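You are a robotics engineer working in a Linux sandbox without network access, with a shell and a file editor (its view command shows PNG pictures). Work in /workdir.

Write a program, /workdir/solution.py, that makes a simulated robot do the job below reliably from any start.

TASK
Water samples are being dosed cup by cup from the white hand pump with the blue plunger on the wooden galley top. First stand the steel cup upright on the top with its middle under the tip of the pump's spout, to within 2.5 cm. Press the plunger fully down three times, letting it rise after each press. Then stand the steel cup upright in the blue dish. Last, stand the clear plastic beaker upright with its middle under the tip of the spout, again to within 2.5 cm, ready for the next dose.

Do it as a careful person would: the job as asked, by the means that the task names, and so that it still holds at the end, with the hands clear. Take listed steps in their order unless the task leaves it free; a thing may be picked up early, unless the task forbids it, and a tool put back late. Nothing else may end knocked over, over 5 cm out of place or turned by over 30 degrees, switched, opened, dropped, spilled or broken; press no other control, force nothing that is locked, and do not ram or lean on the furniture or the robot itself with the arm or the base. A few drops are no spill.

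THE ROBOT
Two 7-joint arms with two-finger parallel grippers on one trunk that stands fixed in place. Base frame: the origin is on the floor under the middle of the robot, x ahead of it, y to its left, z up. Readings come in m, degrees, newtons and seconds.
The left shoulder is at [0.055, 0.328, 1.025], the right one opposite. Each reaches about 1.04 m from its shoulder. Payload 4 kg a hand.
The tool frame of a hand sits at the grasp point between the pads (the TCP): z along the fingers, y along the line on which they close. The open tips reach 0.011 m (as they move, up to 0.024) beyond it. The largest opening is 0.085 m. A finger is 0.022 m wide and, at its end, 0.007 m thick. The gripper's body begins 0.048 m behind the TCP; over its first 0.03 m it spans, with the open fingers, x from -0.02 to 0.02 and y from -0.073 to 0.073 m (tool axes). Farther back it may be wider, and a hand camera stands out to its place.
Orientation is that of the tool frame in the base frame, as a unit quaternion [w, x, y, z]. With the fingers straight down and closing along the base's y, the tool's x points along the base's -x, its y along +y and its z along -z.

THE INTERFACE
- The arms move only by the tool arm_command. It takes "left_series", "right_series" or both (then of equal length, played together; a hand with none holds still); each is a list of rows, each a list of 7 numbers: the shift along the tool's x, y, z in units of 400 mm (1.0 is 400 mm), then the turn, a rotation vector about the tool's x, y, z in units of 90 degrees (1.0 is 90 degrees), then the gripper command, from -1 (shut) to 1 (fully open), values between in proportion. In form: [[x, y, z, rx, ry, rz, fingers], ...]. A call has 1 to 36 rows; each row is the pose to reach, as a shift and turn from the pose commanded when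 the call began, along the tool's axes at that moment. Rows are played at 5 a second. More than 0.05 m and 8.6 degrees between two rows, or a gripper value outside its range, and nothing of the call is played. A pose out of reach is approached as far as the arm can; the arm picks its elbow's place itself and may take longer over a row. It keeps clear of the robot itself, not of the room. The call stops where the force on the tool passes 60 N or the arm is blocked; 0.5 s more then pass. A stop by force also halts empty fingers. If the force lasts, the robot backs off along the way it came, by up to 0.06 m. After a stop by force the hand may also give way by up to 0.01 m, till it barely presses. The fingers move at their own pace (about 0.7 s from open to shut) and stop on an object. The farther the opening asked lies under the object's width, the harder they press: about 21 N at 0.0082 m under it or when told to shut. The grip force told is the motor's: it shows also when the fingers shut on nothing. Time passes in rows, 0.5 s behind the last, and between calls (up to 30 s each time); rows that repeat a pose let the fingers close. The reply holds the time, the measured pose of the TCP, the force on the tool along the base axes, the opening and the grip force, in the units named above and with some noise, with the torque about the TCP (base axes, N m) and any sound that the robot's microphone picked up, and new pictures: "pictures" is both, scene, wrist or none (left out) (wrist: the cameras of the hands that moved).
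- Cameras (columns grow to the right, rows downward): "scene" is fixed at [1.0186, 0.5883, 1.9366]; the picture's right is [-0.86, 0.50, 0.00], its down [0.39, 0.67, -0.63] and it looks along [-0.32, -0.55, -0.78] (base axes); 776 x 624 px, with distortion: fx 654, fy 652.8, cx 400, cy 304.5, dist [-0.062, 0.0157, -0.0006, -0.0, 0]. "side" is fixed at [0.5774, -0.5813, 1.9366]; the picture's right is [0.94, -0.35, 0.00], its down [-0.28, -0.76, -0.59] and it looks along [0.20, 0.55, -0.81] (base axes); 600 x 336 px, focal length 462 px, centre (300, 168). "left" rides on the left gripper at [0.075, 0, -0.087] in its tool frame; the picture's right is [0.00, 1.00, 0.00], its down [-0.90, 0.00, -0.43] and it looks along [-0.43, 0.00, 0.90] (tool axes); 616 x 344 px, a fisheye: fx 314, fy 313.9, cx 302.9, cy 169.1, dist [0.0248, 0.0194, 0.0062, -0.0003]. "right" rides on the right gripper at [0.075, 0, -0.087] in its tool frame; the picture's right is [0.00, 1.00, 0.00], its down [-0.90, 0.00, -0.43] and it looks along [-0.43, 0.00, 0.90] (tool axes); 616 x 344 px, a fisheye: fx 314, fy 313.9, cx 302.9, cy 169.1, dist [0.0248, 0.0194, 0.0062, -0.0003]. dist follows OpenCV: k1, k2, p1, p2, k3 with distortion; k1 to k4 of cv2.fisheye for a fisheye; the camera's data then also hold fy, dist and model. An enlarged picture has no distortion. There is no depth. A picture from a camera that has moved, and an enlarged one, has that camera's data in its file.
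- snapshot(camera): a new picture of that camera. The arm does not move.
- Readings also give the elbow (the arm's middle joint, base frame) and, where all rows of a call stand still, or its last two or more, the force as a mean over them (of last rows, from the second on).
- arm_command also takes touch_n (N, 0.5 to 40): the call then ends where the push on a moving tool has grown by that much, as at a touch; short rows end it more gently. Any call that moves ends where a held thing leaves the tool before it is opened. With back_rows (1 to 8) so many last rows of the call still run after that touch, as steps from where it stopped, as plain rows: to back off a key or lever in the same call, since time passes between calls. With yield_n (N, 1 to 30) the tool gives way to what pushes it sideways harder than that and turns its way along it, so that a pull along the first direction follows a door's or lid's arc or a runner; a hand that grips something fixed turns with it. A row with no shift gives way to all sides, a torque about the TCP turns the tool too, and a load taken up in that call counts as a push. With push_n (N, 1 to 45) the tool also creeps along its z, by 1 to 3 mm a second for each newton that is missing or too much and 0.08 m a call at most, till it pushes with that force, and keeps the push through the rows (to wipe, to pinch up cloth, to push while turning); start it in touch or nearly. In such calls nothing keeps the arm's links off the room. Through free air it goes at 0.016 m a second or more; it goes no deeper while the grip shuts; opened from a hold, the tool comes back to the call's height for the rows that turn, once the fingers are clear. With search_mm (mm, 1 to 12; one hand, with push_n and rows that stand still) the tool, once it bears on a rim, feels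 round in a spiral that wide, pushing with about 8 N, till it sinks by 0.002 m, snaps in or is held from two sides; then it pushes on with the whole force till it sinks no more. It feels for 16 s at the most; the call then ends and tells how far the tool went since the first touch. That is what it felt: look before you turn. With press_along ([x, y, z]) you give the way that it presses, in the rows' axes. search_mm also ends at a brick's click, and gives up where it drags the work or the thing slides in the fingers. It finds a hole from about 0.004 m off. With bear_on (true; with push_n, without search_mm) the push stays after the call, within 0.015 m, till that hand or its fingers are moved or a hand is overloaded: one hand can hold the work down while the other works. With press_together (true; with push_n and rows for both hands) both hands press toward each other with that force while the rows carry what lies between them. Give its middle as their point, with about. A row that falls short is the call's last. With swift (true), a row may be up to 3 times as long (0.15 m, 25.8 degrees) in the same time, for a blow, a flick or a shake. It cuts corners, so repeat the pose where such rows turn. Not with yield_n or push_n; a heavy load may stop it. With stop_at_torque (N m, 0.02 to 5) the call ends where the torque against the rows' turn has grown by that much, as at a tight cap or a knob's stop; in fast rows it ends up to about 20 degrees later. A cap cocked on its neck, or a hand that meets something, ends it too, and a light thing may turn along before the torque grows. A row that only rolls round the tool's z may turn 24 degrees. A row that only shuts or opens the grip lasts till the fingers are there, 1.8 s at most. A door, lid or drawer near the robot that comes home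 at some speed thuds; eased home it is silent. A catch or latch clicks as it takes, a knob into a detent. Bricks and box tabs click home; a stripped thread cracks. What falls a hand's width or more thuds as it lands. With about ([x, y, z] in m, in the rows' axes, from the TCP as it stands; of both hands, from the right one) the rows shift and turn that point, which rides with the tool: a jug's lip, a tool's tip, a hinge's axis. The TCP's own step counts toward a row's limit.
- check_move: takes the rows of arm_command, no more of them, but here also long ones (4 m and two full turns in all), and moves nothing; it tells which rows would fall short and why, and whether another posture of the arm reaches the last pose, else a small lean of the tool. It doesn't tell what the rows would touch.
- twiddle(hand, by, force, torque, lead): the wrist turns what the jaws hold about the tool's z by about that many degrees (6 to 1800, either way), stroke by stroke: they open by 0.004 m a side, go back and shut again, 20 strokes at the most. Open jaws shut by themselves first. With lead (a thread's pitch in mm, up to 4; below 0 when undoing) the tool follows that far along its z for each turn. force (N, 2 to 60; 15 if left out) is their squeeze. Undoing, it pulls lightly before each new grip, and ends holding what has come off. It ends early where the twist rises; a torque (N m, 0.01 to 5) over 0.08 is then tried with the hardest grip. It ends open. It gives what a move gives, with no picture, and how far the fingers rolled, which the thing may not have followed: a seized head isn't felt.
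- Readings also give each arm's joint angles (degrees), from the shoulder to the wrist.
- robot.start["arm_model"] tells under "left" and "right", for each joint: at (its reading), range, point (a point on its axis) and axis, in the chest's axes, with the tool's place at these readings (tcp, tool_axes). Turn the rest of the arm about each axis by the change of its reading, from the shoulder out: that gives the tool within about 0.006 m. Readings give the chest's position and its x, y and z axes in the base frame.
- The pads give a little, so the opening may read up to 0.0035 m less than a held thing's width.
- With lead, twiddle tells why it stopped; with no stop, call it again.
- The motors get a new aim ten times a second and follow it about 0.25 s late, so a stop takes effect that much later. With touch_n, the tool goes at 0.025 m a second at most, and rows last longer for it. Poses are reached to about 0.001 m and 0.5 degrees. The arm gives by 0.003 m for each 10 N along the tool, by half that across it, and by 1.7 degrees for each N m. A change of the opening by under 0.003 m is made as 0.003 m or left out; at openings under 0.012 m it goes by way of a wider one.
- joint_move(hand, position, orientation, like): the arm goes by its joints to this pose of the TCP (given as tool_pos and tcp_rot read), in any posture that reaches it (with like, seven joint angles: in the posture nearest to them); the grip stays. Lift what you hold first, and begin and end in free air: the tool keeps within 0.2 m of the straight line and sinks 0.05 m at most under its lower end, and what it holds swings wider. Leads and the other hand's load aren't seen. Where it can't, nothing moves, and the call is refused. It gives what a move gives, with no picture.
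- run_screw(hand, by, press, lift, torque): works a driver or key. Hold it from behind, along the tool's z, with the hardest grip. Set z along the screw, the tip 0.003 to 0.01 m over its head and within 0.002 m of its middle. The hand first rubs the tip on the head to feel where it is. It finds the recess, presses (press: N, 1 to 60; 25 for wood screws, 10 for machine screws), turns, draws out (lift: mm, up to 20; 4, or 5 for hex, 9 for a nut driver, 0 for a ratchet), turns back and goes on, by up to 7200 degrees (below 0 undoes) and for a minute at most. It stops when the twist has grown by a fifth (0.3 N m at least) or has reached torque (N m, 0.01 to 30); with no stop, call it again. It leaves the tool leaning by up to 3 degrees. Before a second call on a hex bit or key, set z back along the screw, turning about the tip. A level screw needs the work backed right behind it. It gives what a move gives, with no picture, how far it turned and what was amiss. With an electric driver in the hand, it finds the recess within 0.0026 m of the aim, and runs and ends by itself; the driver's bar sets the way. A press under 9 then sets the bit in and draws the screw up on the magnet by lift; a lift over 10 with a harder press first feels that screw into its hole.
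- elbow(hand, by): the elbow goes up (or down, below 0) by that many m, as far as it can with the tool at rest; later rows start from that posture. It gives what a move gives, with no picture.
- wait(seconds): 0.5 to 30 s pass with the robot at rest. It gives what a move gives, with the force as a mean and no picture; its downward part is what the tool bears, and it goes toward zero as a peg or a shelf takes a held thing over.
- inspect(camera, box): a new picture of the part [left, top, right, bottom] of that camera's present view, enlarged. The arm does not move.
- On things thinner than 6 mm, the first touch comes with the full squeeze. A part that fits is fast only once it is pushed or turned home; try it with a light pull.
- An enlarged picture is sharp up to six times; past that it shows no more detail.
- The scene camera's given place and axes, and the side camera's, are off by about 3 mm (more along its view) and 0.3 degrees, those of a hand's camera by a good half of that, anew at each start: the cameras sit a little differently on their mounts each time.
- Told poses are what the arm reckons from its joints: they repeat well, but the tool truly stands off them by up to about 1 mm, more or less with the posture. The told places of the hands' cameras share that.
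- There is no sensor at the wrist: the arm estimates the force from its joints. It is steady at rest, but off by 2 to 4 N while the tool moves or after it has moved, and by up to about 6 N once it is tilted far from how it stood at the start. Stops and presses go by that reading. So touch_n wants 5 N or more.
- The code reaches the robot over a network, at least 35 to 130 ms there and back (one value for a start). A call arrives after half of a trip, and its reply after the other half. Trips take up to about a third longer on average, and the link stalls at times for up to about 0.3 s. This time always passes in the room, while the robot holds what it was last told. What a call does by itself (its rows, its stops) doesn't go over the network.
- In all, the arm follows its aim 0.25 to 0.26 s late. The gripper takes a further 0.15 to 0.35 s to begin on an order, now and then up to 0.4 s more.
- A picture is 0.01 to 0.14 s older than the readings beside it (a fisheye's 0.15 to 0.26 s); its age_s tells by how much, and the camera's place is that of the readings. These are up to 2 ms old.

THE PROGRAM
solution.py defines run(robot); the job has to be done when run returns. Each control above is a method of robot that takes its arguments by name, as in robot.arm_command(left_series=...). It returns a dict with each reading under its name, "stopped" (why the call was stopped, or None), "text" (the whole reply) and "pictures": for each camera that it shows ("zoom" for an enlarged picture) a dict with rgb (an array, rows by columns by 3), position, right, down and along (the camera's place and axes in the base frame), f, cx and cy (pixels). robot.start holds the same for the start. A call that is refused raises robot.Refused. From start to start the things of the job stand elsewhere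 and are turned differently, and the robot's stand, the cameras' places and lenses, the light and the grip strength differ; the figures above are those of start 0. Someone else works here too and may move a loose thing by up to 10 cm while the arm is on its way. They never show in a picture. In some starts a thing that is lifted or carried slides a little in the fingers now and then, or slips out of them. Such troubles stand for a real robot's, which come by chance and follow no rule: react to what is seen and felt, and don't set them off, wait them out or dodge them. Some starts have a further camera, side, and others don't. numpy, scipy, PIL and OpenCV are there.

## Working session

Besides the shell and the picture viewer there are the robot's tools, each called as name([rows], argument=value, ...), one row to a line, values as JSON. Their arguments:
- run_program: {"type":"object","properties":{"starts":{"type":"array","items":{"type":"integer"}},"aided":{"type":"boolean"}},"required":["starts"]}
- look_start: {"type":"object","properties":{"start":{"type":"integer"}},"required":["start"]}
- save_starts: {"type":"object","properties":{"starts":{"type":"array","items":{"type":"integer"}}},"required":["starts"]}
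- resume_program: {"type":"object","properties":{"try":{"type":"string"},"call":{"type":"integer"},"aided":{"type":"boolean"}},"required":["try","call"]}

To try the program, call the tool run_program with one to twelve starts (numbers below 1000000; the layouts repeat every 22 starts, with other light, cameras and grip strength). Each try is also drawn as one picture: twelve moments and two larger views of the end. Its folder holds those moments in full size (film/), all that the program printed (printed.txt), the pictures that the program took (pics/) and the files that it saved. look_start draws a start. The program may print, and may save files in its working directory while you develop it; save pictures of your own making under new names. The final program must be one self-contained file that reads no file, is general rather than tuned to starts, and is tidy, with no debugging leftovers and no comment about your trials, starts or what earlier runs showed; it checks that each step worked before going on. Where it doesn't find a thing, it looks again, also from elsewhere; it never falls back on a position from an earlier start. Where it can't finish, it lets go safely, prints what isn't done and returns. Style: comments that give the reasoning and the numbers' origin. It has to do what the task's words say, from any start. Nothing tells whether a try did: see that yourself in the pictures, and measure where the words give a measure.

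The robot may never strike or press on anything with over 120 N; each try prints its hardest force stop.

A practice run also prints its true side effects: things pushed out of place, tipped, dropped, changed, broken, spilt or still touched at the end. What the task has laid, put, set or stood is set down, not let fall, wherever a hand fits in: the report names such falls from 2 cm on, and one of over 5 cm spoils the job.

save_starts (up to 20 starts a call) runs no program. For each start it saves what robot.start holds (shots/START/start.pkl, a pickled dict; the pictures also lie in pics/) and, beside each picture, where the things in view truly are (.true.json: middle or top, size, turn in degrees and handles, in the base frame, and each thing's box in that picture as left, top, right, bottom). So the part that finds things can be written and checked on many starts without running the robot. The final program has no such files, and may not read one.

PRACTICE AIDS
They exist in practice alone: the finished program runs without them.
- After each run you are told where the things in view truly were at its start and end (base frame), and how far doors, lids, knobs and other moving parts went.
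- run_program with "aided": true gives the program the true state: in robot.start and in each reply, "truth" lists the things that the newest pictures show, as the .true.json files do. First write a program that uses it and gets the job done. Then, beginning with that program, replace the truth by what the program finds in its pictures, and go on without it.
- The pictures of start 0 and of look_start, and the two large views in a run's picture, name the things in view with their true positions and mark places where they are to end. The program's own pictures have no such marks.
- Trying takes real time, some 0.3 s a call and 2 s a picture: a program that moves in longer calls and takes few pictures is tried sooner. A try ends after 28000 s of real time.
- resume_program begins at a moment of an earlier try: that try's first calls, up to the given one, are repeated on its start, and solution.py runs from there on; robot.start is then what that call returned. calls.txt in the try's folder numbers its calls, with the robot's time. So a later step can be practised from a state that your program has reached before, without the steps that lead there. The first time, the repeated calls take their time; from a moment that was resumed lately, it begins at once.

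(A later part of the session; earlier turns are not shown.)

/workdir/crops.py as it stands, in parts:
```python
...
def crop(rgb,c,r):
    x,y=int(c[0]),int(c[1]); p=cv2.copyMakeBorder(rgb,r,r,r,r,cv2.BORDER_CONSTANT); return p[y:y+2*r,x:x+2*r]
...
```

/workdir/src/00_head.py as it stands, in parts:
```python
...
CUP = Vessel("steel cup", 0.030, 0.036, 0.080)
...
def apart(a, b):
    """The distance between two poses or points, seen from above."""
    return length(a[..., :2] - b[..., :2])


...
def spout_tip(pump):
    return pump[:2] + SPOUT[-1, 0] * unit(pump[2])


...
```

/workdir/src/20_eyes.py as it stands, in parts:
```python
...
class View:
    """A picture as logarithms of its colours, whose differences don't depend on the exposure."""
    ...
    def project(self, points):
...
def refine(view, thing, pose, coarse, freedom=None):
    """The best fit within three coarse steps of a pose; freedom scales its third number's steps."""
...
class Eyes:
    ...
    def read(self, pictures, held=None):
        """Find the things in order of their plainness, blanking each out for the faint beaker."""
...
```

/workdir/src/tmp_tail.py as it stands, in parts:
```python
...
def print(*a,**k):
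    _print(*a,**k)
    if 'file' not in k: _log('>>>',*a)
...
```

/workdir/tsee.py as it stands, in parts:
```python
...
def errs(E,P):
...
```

run_program(starts=[148,149,150,151,152,153,154,155,156,157,158,159])

```text
start 148: the program ran to its end; ended at 241 s after 221 calls; force stops 0; side effects: none; picture: runs/029_start148/film.png
truly, at the start (base frame, m): steel cup middle [0.883, 0.192, 0.94], turned 2.0 degrees; galley top top [0.78, 0.02, 0.9], turned -90.0 degrees; galley pump plunger middle [0.96, -0.3, 1.084], slid to -0.0 (shut 0.0, open 0.03); weighing dish middle [0.719, 0.245, 0.917], turned -104.0 degrees; mixing beaker middle [0.866, -0.151, 0.938], turned -118.0 degrees; filter cleaning crank middle [0.443, -0.568, 1.125], turned to 0.0 degrees (shut 0.0, open 360.0)
truly, at the end (base frame, m): steel cup middle [0.722, 0.248, 0.944], turned 51.0 degrees; galley top top [0.78, 0.02, 0.9], turned -90.0 degrees; galley pump plunger middle [0.96, -0.3, 1.084], slid to -0.0 (shut 0.0, open 0.03); weighing dish middle [0.719, 0.245, 0.917], turned -104.0 degrees; mixing beaker middle [0.862, -0.299, 0.938], turned -126.0 degrees; cross screwdriver middle [0.776, -0.514, 0.955], turned -176.0 degrees; filter cleaning crank middle [0.443, -0.568, 1.125], turned to 0.0 degrees (shut 0.0, open 360.0); spanner middle [0.807, -0.61, 0.944], turned 175.0 degrees
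truly, parts that move: galley pump plunger slides from 0 (shut) to 30 (open) mm: -0 at the start, -0 to 30 on the way, -0 at the end; filter cleaning crank turns from 0 (shut) to 360 (open) degrees: 0 at the start, 0 to 0 on the way, 0 at the end; cutlery drawer slides from 0 (shut) to 320 (open) mm: 0 at the start, 0 to 0 on the way, 0 at the end; galley side flap turns from 0 (shut) to 90 (open) degrees: -0 at the start, -0 to -0 on the way, -0 at the end
Done: the dosed cup stands in the dish and the beaker under the spout.

start 149: the program ran to its end; ended at 207 s after 173 calls; force stops 0; side effects: none; picture: runs/029_start149/film.png
truly, at the start (base frame, m): steel cup middle [0.663, -0.052, 0.94], turned -157.0 degrees; galley top top [0.78, 0.02, 0.9], turned -90.0 degrees; galley pump plunger middle [0.96, -0.3, 1.084], slid to -0.0 (shut 0.0, open 0.03); weighing dish middle [0.788, 0.123, 0.917], turned -4.0 degrees; mixing beaker middle [0.711, -0.231, 0.938], turned 106.0 degrees; filter cleaning crank middle [0.443, -0.568, 1.125], turned to 0.0 degrees (shut 0.0, open 360.0); dust extractor start button middle [-0.02, -0.494, 1.11], slid to -0.0 (shut 0.0, open 0.005)
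truly, at the end (base frame, m): steel cup middle [0.789, 0.125, 0.944], turned -150.0 degrees; galley top top [0.78, 0.02, 0.9], turned -90.0 degrees; galley pump plunger middle [0.96, -0.3, 1.084], slid to -0.0 (shut 0.0, open 0.03); weighing dish middle [0.788, 0.123, 0.917], turned -4.0 degrees; mixing beaker middle [0.862, -0.299, 0.938], turned 99.0 degrees; cross screwdriver middle [0.776, -0.514, 0.955], turned -176.0 degrees; filter cleaning crank middle [0.443, -0.568, 1.125], turned to 0.0 degrees (shut 0.0, open 360.0); spanner middle [0.807, -0.61, 0.944], turned 175.0 degrees
truly, parts that move: galley pump plunger slides from 0 (shut) to 30 (open) mm: -0 at the start, -0 to 30 on the way, -0 at the end; filter cleaning crank turns from 0 (shut) to 360 (open) degrees: 0 at the start, 0 to 0 on the way, 0 at the end; dust extractor start button slides from 0 (shut) to 5 (open) mm: -0 at the start, -0 to -0 on the way, -0 at the end; cutlery drawer slides from 0 (shut) to 320 (open) mm: 0 at the start, 0 to 0 on the way, 0 at the end; galley side flap turns from 0 (shut) to 90 (open) degrees: -0 at the start, -0 to -0 on the way, -0 at the end
Done: the dosed cup stands in the dish and the beaker under the spout.

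start 150: the program ran to its end; ended at 220 s after 196 calls; force stops 0; side effects: none; picture: runs/029_start150/film.png
truly, at the start (base frame, m): steel cup middle [0.836, -0.1, 0.94], turned 141.0 degrees; galley top top [0.78, 0.02, 0.9], turned -90.0 degrees; galley pump plunger middle [0.96, -0.3, 1.084], slid to -0.0 (shut 0.0, open 0.03); weighing dish middle [0.88, 0.071, 0.917], turned -147.0 degrees; mixing beaker middle [0.585, -0.304, 0.938], turned -8.0 degrees; filter cleaning crank middle [0.443, -0.568, 1.125], turned to 0.0 degrees (shut 0.0, open 360.0); dust extractor start button middle [-0.02, -0.494, 1.11], slid to -0.0 (shut 0.0, open 0.005)
truly, at the end (base frame, m): steel cup middle [0.882, 0.076, 0.944], turned 161.0 degrees; galley top top [0.78, 0.02, 0.9], turned -90.0 degrees; galley pump plunger middle [0.96, -0.3, 1.084], slid to -0.0 (shut 0.0, open 0.03); weighing dish middle [0.88, 0.071, 0.917], turned -147.0 degrees; mixing beaker middle [0.861, -0.3, 0.938], turned 1.0 degrees; cross screwdriver middle [0.776, -0.514, 0.955], turned -176.0 degrees; filter cleaning crank middle [0.443, -0.568, 1.125], turned to 0.0 degrees (shut 0.0, open 360.0); spanner middle [0.807, -0.61, 0.944], turned 175.0 degrees
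truly, parts that move: galley pump plunger slides from 0 (shut) to 30 (open) mm: -0 at the start, -0 to 30 on the way, -0 at the end; filter cleaning crank turns from 0 (shut) to 360 (open) degrees: 0 at the start, 0 to 0 on the way, 0 at the end; dust extractor start button slides from 0 (shut) to 5 (open) mm: -0 at the start, -0 to -0 on the way, -0 at the end; cutlery drawer slides from 0 (shut) to 320 (open) mm: 0 at the start, 0 to 0 on the way, 0 at the end
Done: the dosed cup stands in the dish and the beaker under the spout.

start 151: the program ran to its end; ended at 262 s after 217 calls; force stops 0; side effects: none; picture: runs/029_start151/film.png
truly, at the start (base frame, m): steel cup middle [0.665, -0.017, 0.94], turned -91.0 degrees; galley top top [0.78, 0.02, 0.9], turned -90.0 degrees; galley pump plunger middle [0.96, -0.3, 1.084], slid to -0.0 (shut 0.0, open 0.03); weighing dish middle [0.844, 0.204, 0.917], turned -38.0 degrees; mixing beaker middle [0.784, -0.037, 0.938], turned -102.0 degrees; filter cleaning crank middle [0.443, -0.568, 1.125], turned to 0.0 degrees (shut 0.0, open 360.0); dust extractor start button middle [-0.02, -0.494, 1.11], slid to -0.0 (shut 0.0, open 0.005)
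truly, at the end (base frame, m): steel cup middle [0.842, 0.205, 0.944], turned -113.0 degrees; galley top top [0.78, 0.02, 0.9], turned -90.0 degrees; galley pump plunger middle [0.96, -0.3, 1.084], slid to -0.0 (shut 0.0, open 0.03); weighing dish middle [0.844, 0.204, 0.917], turned -38.0 degrees; mixing beaker middle [0.86, -0.3, 0.938], turned -131.0 degrees; cross screwdriver middle [0.776, -0.514, 0.955], turned -176.0 degrees; filter cleaning crank middle [0.443, -0.568, 1.125], turned to 0.0 degrees (shut 0.0, open 360.0); spanner middle [0.807, -0.61, 0.944], turned 175.0 degrees; tape measure middle [0.696, -0.692, 0.973], turned 175.0 degrees
truly, parts that move: galley pump plunger slides from 0 (shut) to 30 (open) mm: -0 at the start, -0 to 30 on the way, -0 at the end; filter cleaning crank turns from 0 (shut) to 360 (open) degrees: 0 at the start, 0 to 0 on the way, 0 at the end; dust extractor start button slides from 0 (shut) to 5 (open) mm: -0 at the start, -0 to -0 on the way, -0 at the end; cutlery drawer slides from 0 (shut) to 320 (open) mm: 0 at the start, 0 to 0 on the way, 0 at the end; galley side flap turns from 0 (shut) to 90 (open) degrees: -0 at the start, -0 to -0 on the way, -0 at the end
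Done: the dosed cup stands in the dish and the beaker under the spout.

start 152: the program ran to its end; ended at 258 s after 229 calls; force stops 0; side effects: none; picture: runs/029_start152/film.png
truly, at the start (base frame, m): steel cup middle [0.686, -0.105, 0.94], turned -14.0 degrees; galley top top [0.78, 0.02, 0.9], turned -90.0 degrees; galley pump plunger middle [0.96, -0.3, 1.084], slid to -0.0 (shut 0.0, open 0.03); weighing dish middle [0.911, 0.172, 0.917], turned -87.0 degrees; mixing beaker middle [0.805, -0.143, 0.938], turned -70.0 degrees; filter cleaning crank middle [0.443, -0.568, 1.125], turned to 0.0 degrees (shut 0.0, open 360.0); dust extractor start button middle [-0.02, -0.494, 1.11], slid to -0.0 (shut 0.0, open 0.005)
truly, at the end (base frame, m): steel cup middle [0.9, 0.163, 0.944], turned -4.0 degrees; galley top top [0.78, 0.02, 0.9], turned -90.0 degrees; galley pump plunger middle [0.96, -0.3, 1.084], slid to -0.0 (shut 0.0, open 0.03); weighing dish middle [0.911, 0.172, 0.917], turned -87.0 degrees; mixing beaker middle [0.865, -0.306, 0.938], turned -83.0 degrees; cross screwdriver middle [0.776, -0.514, 0.955], turned -176.0 degrees; filter cleaning crank middle [0.443, -0.568, 1.125], turned to 0.0 degrees (shut 0.0, open 360.0); spanner middle [0.807, -0.61, 0.944], turned 175.0 degrees; tape measure middle [0.696, -0.692, 0.973], turned 175.0 degrees
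truly, parts that move: galley pump plunger slides from 0 (shut) to 30 (open) mm: -0 at the start, -0 to 30 on the way, -0 at the end; filter cleaning crank turns from 0 (shut) to 360 (open) degrees: 0 at the start, 0 to 0 on the way, 0 at the end; dust extractor start button slides from 0 (shut) to 5 (open) mm: -0 at the start, -0 to -0 on the way, -0 at the end; cutlery drawer slides from 0 (shut) to 320 (open) mm: 0 at the start, 0 to 0 on the way, 0 at the end; galley side flap turns from 0 (shut) to 90 (open) degrees: -0 at the start, -0 to -0 on the way, -0 at the end
Done: the dosed cup stands in the dish and the beaker under the spout.

start 153: the program ran to its end; ended at 221 s after 197 calls; force stops 0; side effects: none; picture: runs/029_start153/film.png
truly, at the start (base frame, m): steel cup middle [0.656, -0.24, 0.94], turned 13.0 degrees; galley top top [0.78, 0.02, 0.9], turned -90.0 degrees; galley pump plunger middle [0.96, -0.3, 1.084], slid to -0.0 (shut 0.0, open 0.03); weighing dish middle [0.658, 0.172, 0.917], turned -53.0 degrees; mixing beaker middle [0.66, -0.342, 0.938], turned -90.0 degrees; filter cleaning crank middle [0.443, -0.568, 1.125], turned to 0.0 degrees (shut 0.0, open 360.0); dust extractor start button middle [-0.02, -0.494, 1.11], slid to -0.0 (shut 0.0, open 0.005)
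truly, at the end (base frame, m): steel cup middle [0.663, 0.17, 0.944], turned 66.0 degrees; galley top top [0.78, 0.02, 0.9], turned -90.0 degrees; galley pump plunger middle [0.96, -0.3, 1.084], slid to -0.0 (shut 0.0, open 0.03); weighing dish middle [0.658, 0.172, 0.917], turned -53.0 degrees; mixing beaker middle [0.86, -0.3, 0.938], turned -86.0 degrees; cross screwdriver middle [0.776, -0.514, 0.955], turned -176.0 degrees; filter cleaning crank middle [0.443, -0.568, 1.125], turned to 0.0 degrees (shut 0.0, open 360.0); spanner middle [0.807, -0.61, 0.944], turned 175.0 degrees
truly, parts that move: galley pump plunger slides from 0 (shut) to 30 (open) mm: -0 at the start, -0 to 30 on the way, -0 at the end; filter cleaning crank turns from 0 (shut) to 360 (open) degrees: 0 at the start, 0 to 0 on the way, 0 at the end; dust extractor start button slides from 0 (shut) to 5 (open) mm: -0 at the start, -0 to -0 on the way, -0 at the end; cutlery drawer slides from 0 (shut) to 320 (open) mm: 0 at the start, 0 to 0 on the way, 0 at the end; galley side flap turns from 0 (shut) to 90 (open) degrees: -0 at the start, -0 to -0 on the way, -0 at the end
Done: the dosed cup stands in the dish and the beaker under the spout.

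start 154: the program ran to its end; ended at 232 s after 205 calls; force stops 0; side effects: none; picture: runs/029_start154/film.png
truly, at the start (base frame, m): steel cup middle [0.862, 0.055, 0.94], turned -42.0 degrees; galley top top [0.78, 0.07, 0.9], turned -90.0 degrees; galley pump plunger middle [0.96, -0.25, 1.084], slid to -0.0 (shut 0.0, open 0.03); weighing dish middle [0.708, 0.257, 0.917], turned -115.0 degrees; mixing beaker middle [0.611, 0.057, 0.938], turned -175.0 degrees; filter cleaning crank middle [0.443, -0.518, 1.125], turned to 0.0 degrees (shut 0.0, open 360.0); dust extractor start button middle [-0.02, -0.444, 1.11], slid to -0.0 (shut 0.0, open 0.005)
truly, at the end (base frame, m): steel cup middle [0.712, 0.257, 0.944], turned -15.0 degrees; galley top top [0.78, 0.07, 0.9], turned -90.0 degrees; galley pump plunger middle [0.96, -0.25, 1.084], slid to -0.0 (shut 0.0, open 0.03); weighing dish middle [0.708, 0.257, 0.917], turned -115.0 degrees; mixing beaker middle [0.864, -0.248, 0.938], turned 136.0 degrees; cross screwdriver middle [0.776, -0.464, 0.955], turned -176.0 degrees; filter cleaning crank middle [0.443, -0.518, 1.125], turned to 0.0 degrees (shut 0.0, open 360.0); spanner middle [0.807, -0.56, 0.944], turned 175.0 degrees; tape measure middle [0.696, -0.642, 0.973], turned 175.0 degrees
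truly, parts that move: galley pump plunger slides from 0 (shut) to 30 (open) mm: -0 at the start, -0 to 30 on the way, -0 at the end; filter cleaning crank turns from 0 (shut) to 360 (open) degrees: 0 at the start, 0 to 0 on the way, 0 at the end; dust extractor start button slides from 0 (shut) to 5 (open) mm: -0 at the start, -0 to -0 on the way, -0 at the end; cutlery drawer slides from 0 (shut) to 320 (open) mm: 0 at the start, 0 to 0 on the way, 0 at the end; galley side flap turns from 0 (shut) to 90 (open) degrees: -0 at the start, -0 to -0 on the way, -0 at the end
Done: the dosed cup stands in the dish and the beaker under the spout.

start 155: the program ran to its end; ended at 215 s after 193 calls; force stops 0; side effects: none; picture: runs/029_start155/film.png
truly, at the start (base frame, m): steel cup middle [0.492, -0.612, 0.94], turned 7.0 degrees; galley top top [0.566, -0.537, 0.9], turned -135.0 degrees; galley pump plunger middle [0.467, -0.891, 1.084], slid to -0.0 (shut 0.0, open 0.03); weighing dish middle [0.616, -0.235, 0.917], turned -64.0 degrees; mixing beaker middle [0.257, -0.683, 0.938], turned 31.0 degrees; filter cleaning crank middle [-0.088, -0.715, 1.125], turned to 0.0 degrees (shut 0.0, open 360.0); cross screwdriver middle [0.185, -0.913, 0.955], turned 139.0 degrees; spanner middle [0.139, -1.002, 0.944], turned 130.0 degrees; tape measure middle [0.003, -0.981, 0.973], turned 130.0 degrees
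truly, at the end (base frame, m): steel cup middle [0.621, -0.236, 0.944], turned 40.0 degrees; galley top top [0.566, -0.537, 0.9], turned -135.0 degrees; galley pump plunger middle [0.467, -0.891, 1.084], slid to -0.0 (shut 0.0, open 0.03); weighing dish middle [0.616, -0.235, 0.917], turned -64.0 degrees; mixing beaker middle [0.398, -0.82, 0.938], turned 47.0 degrees; cross screwdriver middle [0.185, -0.913, 0.955], turned 139.0 degrees
truly, parts that move: galley pump plunger slides from 0 (shut) to 30 (open) mm: -0 at the start, -0 to 30 on the way, -0 at the end; filter cleaning crank turns from 0 (shut) to 360 (open) degrees: 0 at the start, 0 to 0 on the way, 0 at the end; cutlery drawer slides from 0 (shut) to 320 (open) mm: 0 at the start, 0 to 0 on the way, 0 at the end; galley side flap turns from 0 (shut) to 90 (open) degrees: -0 at the start, -0 to -0 on the way, -0 at the end
Done: the dosed cup stands in the dish and the beaker under the spout.

start 156: the program ran to its end; ended at 260 s after 221 calls; force stops 0; side effects: none; picture: runs/029_start156/film.png
truly, at the start (base frame, m): steel cup middle [0.663, 0.307, 0.94], turned -73.0 degrees; galley top top [0.537, 0.566, 0.9], turned -45.0 degrees; galley pump plunger middle [0.891, 0.467, 1.084], slid to -0.0 (shut 0.0, open 0.03); weighing dish middle [0.526, 0.611, 0.917], turned 112.0 degrees; mixing beaker middle [0.771, 0.576, 0.938], turned 173.0 degrees; dust extractor stop button middle [0.289, -0.409, 1.11], slid to -0.0 (shut 0.0, open 0.005); filter cleaning crank middle [0.715, -0.088, 1.125], turned to 0.0 degrees (shut 0.0, open 360.0)
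truly, at the end (base frame, m): steel cup middle [0.526, 0.615, 0.944], turned -14.0 degrees; galley top top [0.537, 0.566, 0.9], turned -45.0 degrees; galley pump plunger middle [0.891, 0.467, 1.084], slid to -0.0 (shut 0.0, open 0.03); weighing dish middle [0.526, 0.611, 0.917], turned 112.0 degrees; mixing beaker middle [0.824, 0.399, 0.938], turned 168.0 degrees; dust extractor stop button middle [0.289, -0.409, 1.11], slid to -0.0 (shut 0.0, open 0.005); cross screwdriver middle [0.913, 0.185, 0.955], turned -131.0 degrees; filter cleaning crank middle [0.715, -0.088, 1.125], turned to 0.0 degrees (shut 0.0, open 360.0)
truly, parts that move: galley pump plunger slides from 0 (shut) to 30 (open) mm: -0 at the start, -0 to 30 on the way, -0 at the end; dust extractor stop button slides from 0 (shut) to 5 (open) mm: -0 at the start, -0 to -0 on the way, -0 at the end; filter cleaning crank turns from 0 (shut) to 360 (open) degrees: 0 at the start, 0 to 0 on the way, 0 at the end; cutlery drawer slides from 0 (shut) to 320 (open) mm: 0 at the start, 0 to 0 on the way, 0 at the end
Planning anew: the steel cup has slid in the fingers.
Planning anew: stopped in row 9 (left hand): the held thing left the tool; the commanded pose is now the measured one.
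Done: the dosed cup stands in the dish and the beaker under the spout.

start 157: the program ran to its end; ended at 252 s after 219 calls; force stops 0; side effects: none; picture: runs/029_start157/film.png
truly, at the start (base frame, m): steel cup middle [0.632, -0.071, 0.94], turned 96.0 degrees; galley top top [0.78, 0.02, 0.9], turned -90.0 degrees; galley pump plunger middle [0.96, -0.3, 1.084], slid to -0.0 (shut 0.0, open 0.03); weighing dish middle [0.787, 0.266, 0.917], turned -64.0 degrees; mixing beaker middle [0.88, -0.011, 0.938], turned 68.0 degrees; filter cleaning crank middle [0.443, -0.568, 1.125], turned to 0.0 degrees (shut 0.0, open 360.0)
truly, at the end (base frame, m): steel cup middle [0.789, 0.267, 0.944], turned 103.0 degrees; galley top top [0.78, 0.02, 0.9], turned -90.0 degrees; galley pump plunger middle [0.96, -0.3, 1.084], slid to -0.0 (shut 0.0, open 0.03); weighing dish middle [0.787, 0.266, 0.917], turned -64.0 degrees; mixing beaker middle [0.86, -0.297, 0.938], turned 59.0 degrees; cross screwdriver middle [0.776, -0.514, 0.955], turned -176.0 degrees; filter cleaning crank middle [0.443, -0.568, 1.125], turned to 0.0 degrees (shut 0.0, open 360.0); spanner middle [0.807, -0.61, 0.944], turned 175.0 degrees; tape measure middle [0.696, -0.692, 0.973], turned 175.0 degrees
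truly, parts that move: galley pump plunger slides from 0 (shut) to 30 (open) mm: -0 at the start, -0 to 30 on the way, -0 at the end; filter cleaning crank turns from 0 (shut) to 360 (open) degrees: 0 at the start, 0 to 0 on the way, 0 at the end; cutlery drawer slides from 0 (shut) to 320 (open) mm: 0 at the start, 0 to 0 on the way, 0 at the end; galley side flap turns from 0 (shut) to 90 (open) degrees: -0 at the start, -0 to -0 on the way, -0 at the end
Planning anew: the steel cup has slid in the fingers.
Done: the dosed cup stands in the dish and the beaker under the spout.

start 158: the program ran to its end; ended at 226 s after 204 calls; force stops 0; side effects: none; picture: runs/029_start158/film.png
truly, at the start (base frame, m): steel cup middle [0.916, 0.032, 0.94], turned -96.0 degrees; galley top top [0.78, 0.02, 0.9], turned -90.0 degrees; galley pump plunger middle [0.96, -0.3, 1.084], slid to -0.0 (shut 0.0, open 0.03); weighing dish middle [0.831, 0.244, 0.917], turned -59.0 degrees; mixing beaker middle [0.613, -0.128, 0.938], turned 41.0 degrees; filter cleaning crank middle [0.443, -0.568, 1.125], turned to 0.0 degrees (shut 0.0, open 360.0); dust extractor start button middle [-0.02, -0.494, 1.11], slid to -0.0 (shut 0.0, open 0.005)
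truly, at the end (base frame, m): steel cup middle [0.83, 0.244, 0.944], turned -77.0 degrees; galley top top [0.78, 0.02, 0.9], turned -90.0 degrees; galley pump plunger middle [0.96, -0.3, 1.084], slid to -0.0 (shut 0.0, open 0.03); weighing dish middle [0.831, 0.244, 0.917], turned -59.0 degrees; mixing beaker middle [0.862, -0.3, 0.938], turned 13.0 degrees; cross screwdriver middle [0.776, -0.514, 0.955], turned -176.0 degrees; filter cleaning crank middle [0.443, -0.568, 1.125], turned to 0.0 degrees (shut 0.0, open 360.0); spanner middle [0.807, -0.61, 0.944], turned 175.0 degrees
truly, parts that move: galley pump plunger slides from 0 (shut) to 30 (open) mm: -0 at the start, -0 to 30 on the way, -0 at the end; filter cleaning crank turns from 0 (shut) to 360 (open) degrees: 0 at the start, 0 to 0 on the way, 0 at the end; dust extractor start button slides from 0 (shut) to 5 (open) mm: -0 at the start, -0 to -0 on the way, -0 at the end; cutlery drawer slides from 0 (shut) to 320 (open) mm: 0 at the start, 0 to 0 on the way, 0 at the end; galley side flap turns from 0 (shut) to 90 (open) degrees: -0 at the start, -0 to -0 on the way, -0 at the end
Done: the dosed cup stands in the dish and the beaker under the spout.

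start 159: the program ran to its end; ended at 208 s after 184 calls; force stops 0; side effects: none; picture: runs/029_start159/film.png
truly, at the start (base frame, m): steel cup middle [0.724, 0.036, 0.94], turned 20.0 degrees; galley top top [0.78, 0.02, 0.9], turned -90.0 degrees; galley pump plunger middle [0.96, -0.3, 1.084], slid to -0.0 (shut 0.0, open 0.03); weighing dish middle [0.926, -0.034, 0.917], turned -94.0 degrees; mixing beaker middle [0.751, -0.306, 0.938], turned 175.0 degrees; filter cleaning crank middle [0.443, -0.568, 1.125], turned to 0.0 degrees (shut 0.0, open 360.0); dust extractor start button middle [-0.02, -0.494, 1.11], slid to -0.0 (shut 0.0, open 0.005)
truly, at the end (base frame, m): steel cup middle [0.923, -0.034, 0.944], turned 3.0 degrees; galley top top [0.78, 0.02, 0.9], turned -90.0 degrees; galley pump plunger middle [0.96, -0.3, 1.084], slid to -0.0 (shut 0.0, open 0.03); weighing dish middle [0.926, -0.034, 0.917], turned -94.0 degrees; mixing beaker middle [0.862, -0.298, 0.938], turned 175.0 degrees; cross screwdriver middle [0.776, -0.514, 0.955], turned -176.0 degrees; filter cleaning crank middle [0.443, -0.568, 1.125], turned to 0.0 degrees (shut 0.0, open 360.0); spanner middle [0.807, -0.61, 0.944], turned 175.0 degrees
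truly, parts that move: galley pump plunger slides from 0 (shut) to 30 (open) mm: -0 at the start, -0 to 30 on the way, -0 at the end; filter cleaning crank turns from 0 (shut) to 360 (open) degrees: 0 at the start, 0 to 0 on the way, 0 at the end; dust extractor start button slides from 0 (shut) to 5 (open) mm: -0 at the start, -0 to -0 on the way, -0 at the end; cutlery drawer slides from 0 (shut) to 320 (open) mm: 0 at the start, 0 to 0 on the way, 0 at the end
Done: the dosed cup stands in the dish and the beaker under the spout.
```

View /workdir/runs/029_start156/film.png

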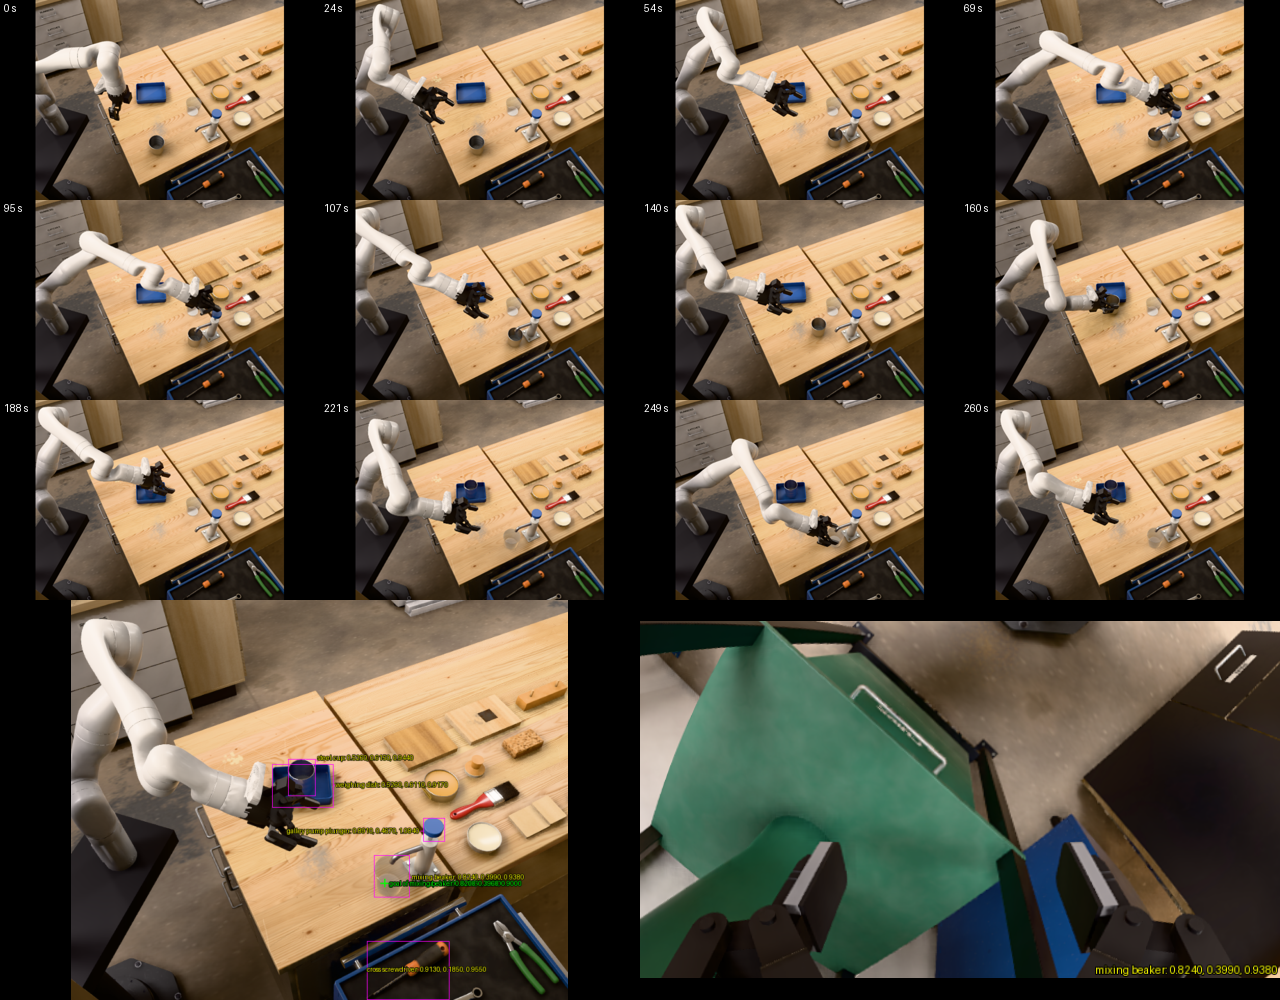

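```bash
cd /workdir; ls runs/029_start156 runs/029_start156/film; ls runs/029_start156/pics | wc -l; ls runs/029_start156/pics | head; sed -n 40,75p runs/029_start156/calls.txt | cut -c1-220; for d in runs/029_*; do echo $d $(grep -c -i click $d/calls.txt); done; df -h /workdir | tail -1
```

```text
runs/029_start156:
calls.txt
film
film.png
pics
printed.txt
solution.py

runs/029_start156/film:
00_0s.png
01_24s.png
02_54s.png
03_69s.png
04_95s.png
05_107s.png
06_140s.png
07_160s.png
08_188s.png
09_221s.png
10_249s.png
11_260s.png
222
000_left.json
000_left.png
000_right.json
000_right.png
000_scene.json
000_scene.png
000_side.json
000_side.png
011_left.json
011_left.png
40 58.1 s snapshot
41 58.1 s snapshot
42 58.2 s snapshot
43 60.9 s arm_command
44 63.6 s arm_command
45 63.7 s snapshot
46 63.7 s snapshot
47 63.8 s snapshot
48 67.0 s arm_command
49 69.0 s arm_command
50 71.8 s arm_command
51 72.9 s arm_command
52 73.0 s snapshot
53 73.0 s snapshot
54 73.1 s snapshot
55 75.8 s arm_command
56 78.5 s arm_command
57 78.6 s snapshot
58 78.6 s snapshot
59 78.7 s snapshot
60 82.0 s arm_command
61 83.9 s arm_command
62 86.7 s arm_command
63 88.8 s arm_command
64 88.9 s snapshot
65 88.9 s snapshot
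66 89.0 s snapshot
67 91.7 s arm_command
68 94.6 s arm_command
69 94.6 s snapshot
70 94.7 s snapshot
71 94.8 s snapshot
72 98.0 s arm_command
73 100.0 s arm_command
74 102.7 s arm_command
75 103.9 s arm_command
runs/029_start148 0
runs/029_start149 0
runs/029_start150 0
runs/029_start151 0
runs/029_start152 0
runs/029_start153 0
runs/029_start154 0
runs/029_start155 0
runs/029_start156 0
runs/029_start157 0
runs/029_start158 0
runs/029_start159 0
/dev/vda        252G   13G   69G  16% /
```

```bash
cd /workdir && cat runs/029_start156/pics/011_left.json; echo; cat > presses.py <<'E'
"""For finished tries: the pictures taken with the hand over the plunger, and the calls after them."""
import sys,glob,json,os,pickle,re
import numpy as np
from PIL import Image, ImageDraw
exec(open('src/00_head.py').read()+open('src/20_eyes.py').read())
rows=[]
for d in sorted(glob.glob(sys.argv[1])):
    n=int(d.split('start')[-1]); lay=n%22
    th={t['name']:t for f in glob.glob(f'shots/{lay}/pics/000_*.true.json') for t in json.load(open(f))['things']}
    p=np.array(th['galley pump plunger']['centre']); turn=np.radians(th['galley top']['yaw'])-np.pi/2
    pump=np.r_[p[:2],turn]; tip=spout_tip(pump)
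    overs=[]; files=sorted(glob.glob(d+'/pics/*_left.json')+glob.glob(d+'/pics/*_right.json'))
    for i,f in enumerate(files):
        j=json.load(open(f)); pos=np.array(j['position'])
        if apart(pos,p)<0.08 and pos[2]>1.15: overs.append((f,files[i-1],files[i+1]))
    tiles=[]; errs=[]
    for f,before,after in overs:
        # the cup in the hand's picture taken after that press
        j=json.load(open(after)); j['rgb']=np.array(Image.open(after[:-4]+'png').convert('RGB'))
        v=View('h',j); fit=refine(v,CUP,np.r_[tip,0],0.008); errs.append((round(float(apart(fit.pose,tip))*1000),round(float(fit.evidence),2)))
        c=v.project(np.r_[(tip+p[:2])/2,1.0]); im=Image.fromarray(j['rgb']); dr=ImageDraw.Draw(im)
        u=v.project(np.r_[tip,0.98]); dr.ellipse([u[0]-2,u[1]-2,u[0]+2,u[1]+2],fill=(255,0,0))
        t=im.crop((int(c[0]-80),int(c[1]-90),int(c[0]+80),int(c[1]+90))); ImageDraw.Draw(t).text((2,2),f'{n}',fill=(0,0,0)); tiles.append(np.array(t))
    print(n,'visits over the plunger',len(overs),'cup off the tip (mm, evidence)',errs)
    tiles=(tiles+[np.zeros((180,160,3),np.uint8)]*3)[:3]
    rows.append(np.hstack(tiles))
while len(rows)%3: rows.append(np.zeros_like(rows[0]))
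Image.fromarray(np.vstack([np.hstack(rows[i:i+3]) for i in range(0,len(rows),3)])).save('v/presses.png')
E
python presses.py 'runs/029_*'
```

```text
{"position": [0.4995, 0.3121, 1.2687], "right": [-0.0386, -0.9992, -0.0018], "down": [-0.8195, 0.0327, -0.5721], "along": [0.5717, -0.0207, -0.8202], "f": 314.0, "cx": 302.9, "cy": 169.1, "fy": 313.9, "dist": [0.0248, 0.0194, 0.0062, -0.0003], "model": "fisheye", "age_s": 0.22}
148 visits over the plunger 3 cup off the tip (mm, evidence) [(2, 0.86), (2, 0.85), (2, 0.85)]
149 visits over the plunger 3 cup off the tip (mm, evidence) [(7, 0.85), (7, 0.84), (7, 0.82)]
150 visits over the plunger 3 cup off the tip (mm, evidence) [(6, 0.86), (5, 0.83), (5, 0.84)]
151 visits over the plunger 3 cup off the tip (mm, evidence) [(5, 0.84), (5, 0.84), (4, 0.85)]
152 visits over the plunger 3 cup off the tip (mm, evidence) [(8, 0.82), (9, 0.82), (9, 0.83)]
153 visits over the plunger 3 cup off the tip (mm, evidence) [(8, 0.85), (8, 0.87), (7, 0.87)]
154 visits over the plunger 3 cup off the tip (mm, evidence) [(4, 0.92), (4, 0.9), (4, 0.91)]
155 visits over the plunger 3 cup off the tip (mm, evidence) [(2, 0.82), (1, 0.78), (2, 0.78)]
156 visits over the plunger 3 cup off the tip (mm, evidence) [(5, 0.66), (6, 0.77), (5, 0.72)]
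157 visits over the plunger 3 cup off the tip (mm, evidence) [(5, 0.9), (5, 0.91), (5, 0.92)]
158 visits over the plunger 3 cup off the tip (mm, evidence) [(0, 0.74), (1, 0.81), (1, 0.79)]
159 visits over the plunger 3 cup off the tip (mm, evidence) [(6, 0.84), (5, 0.92), (5, 0.91)]
```

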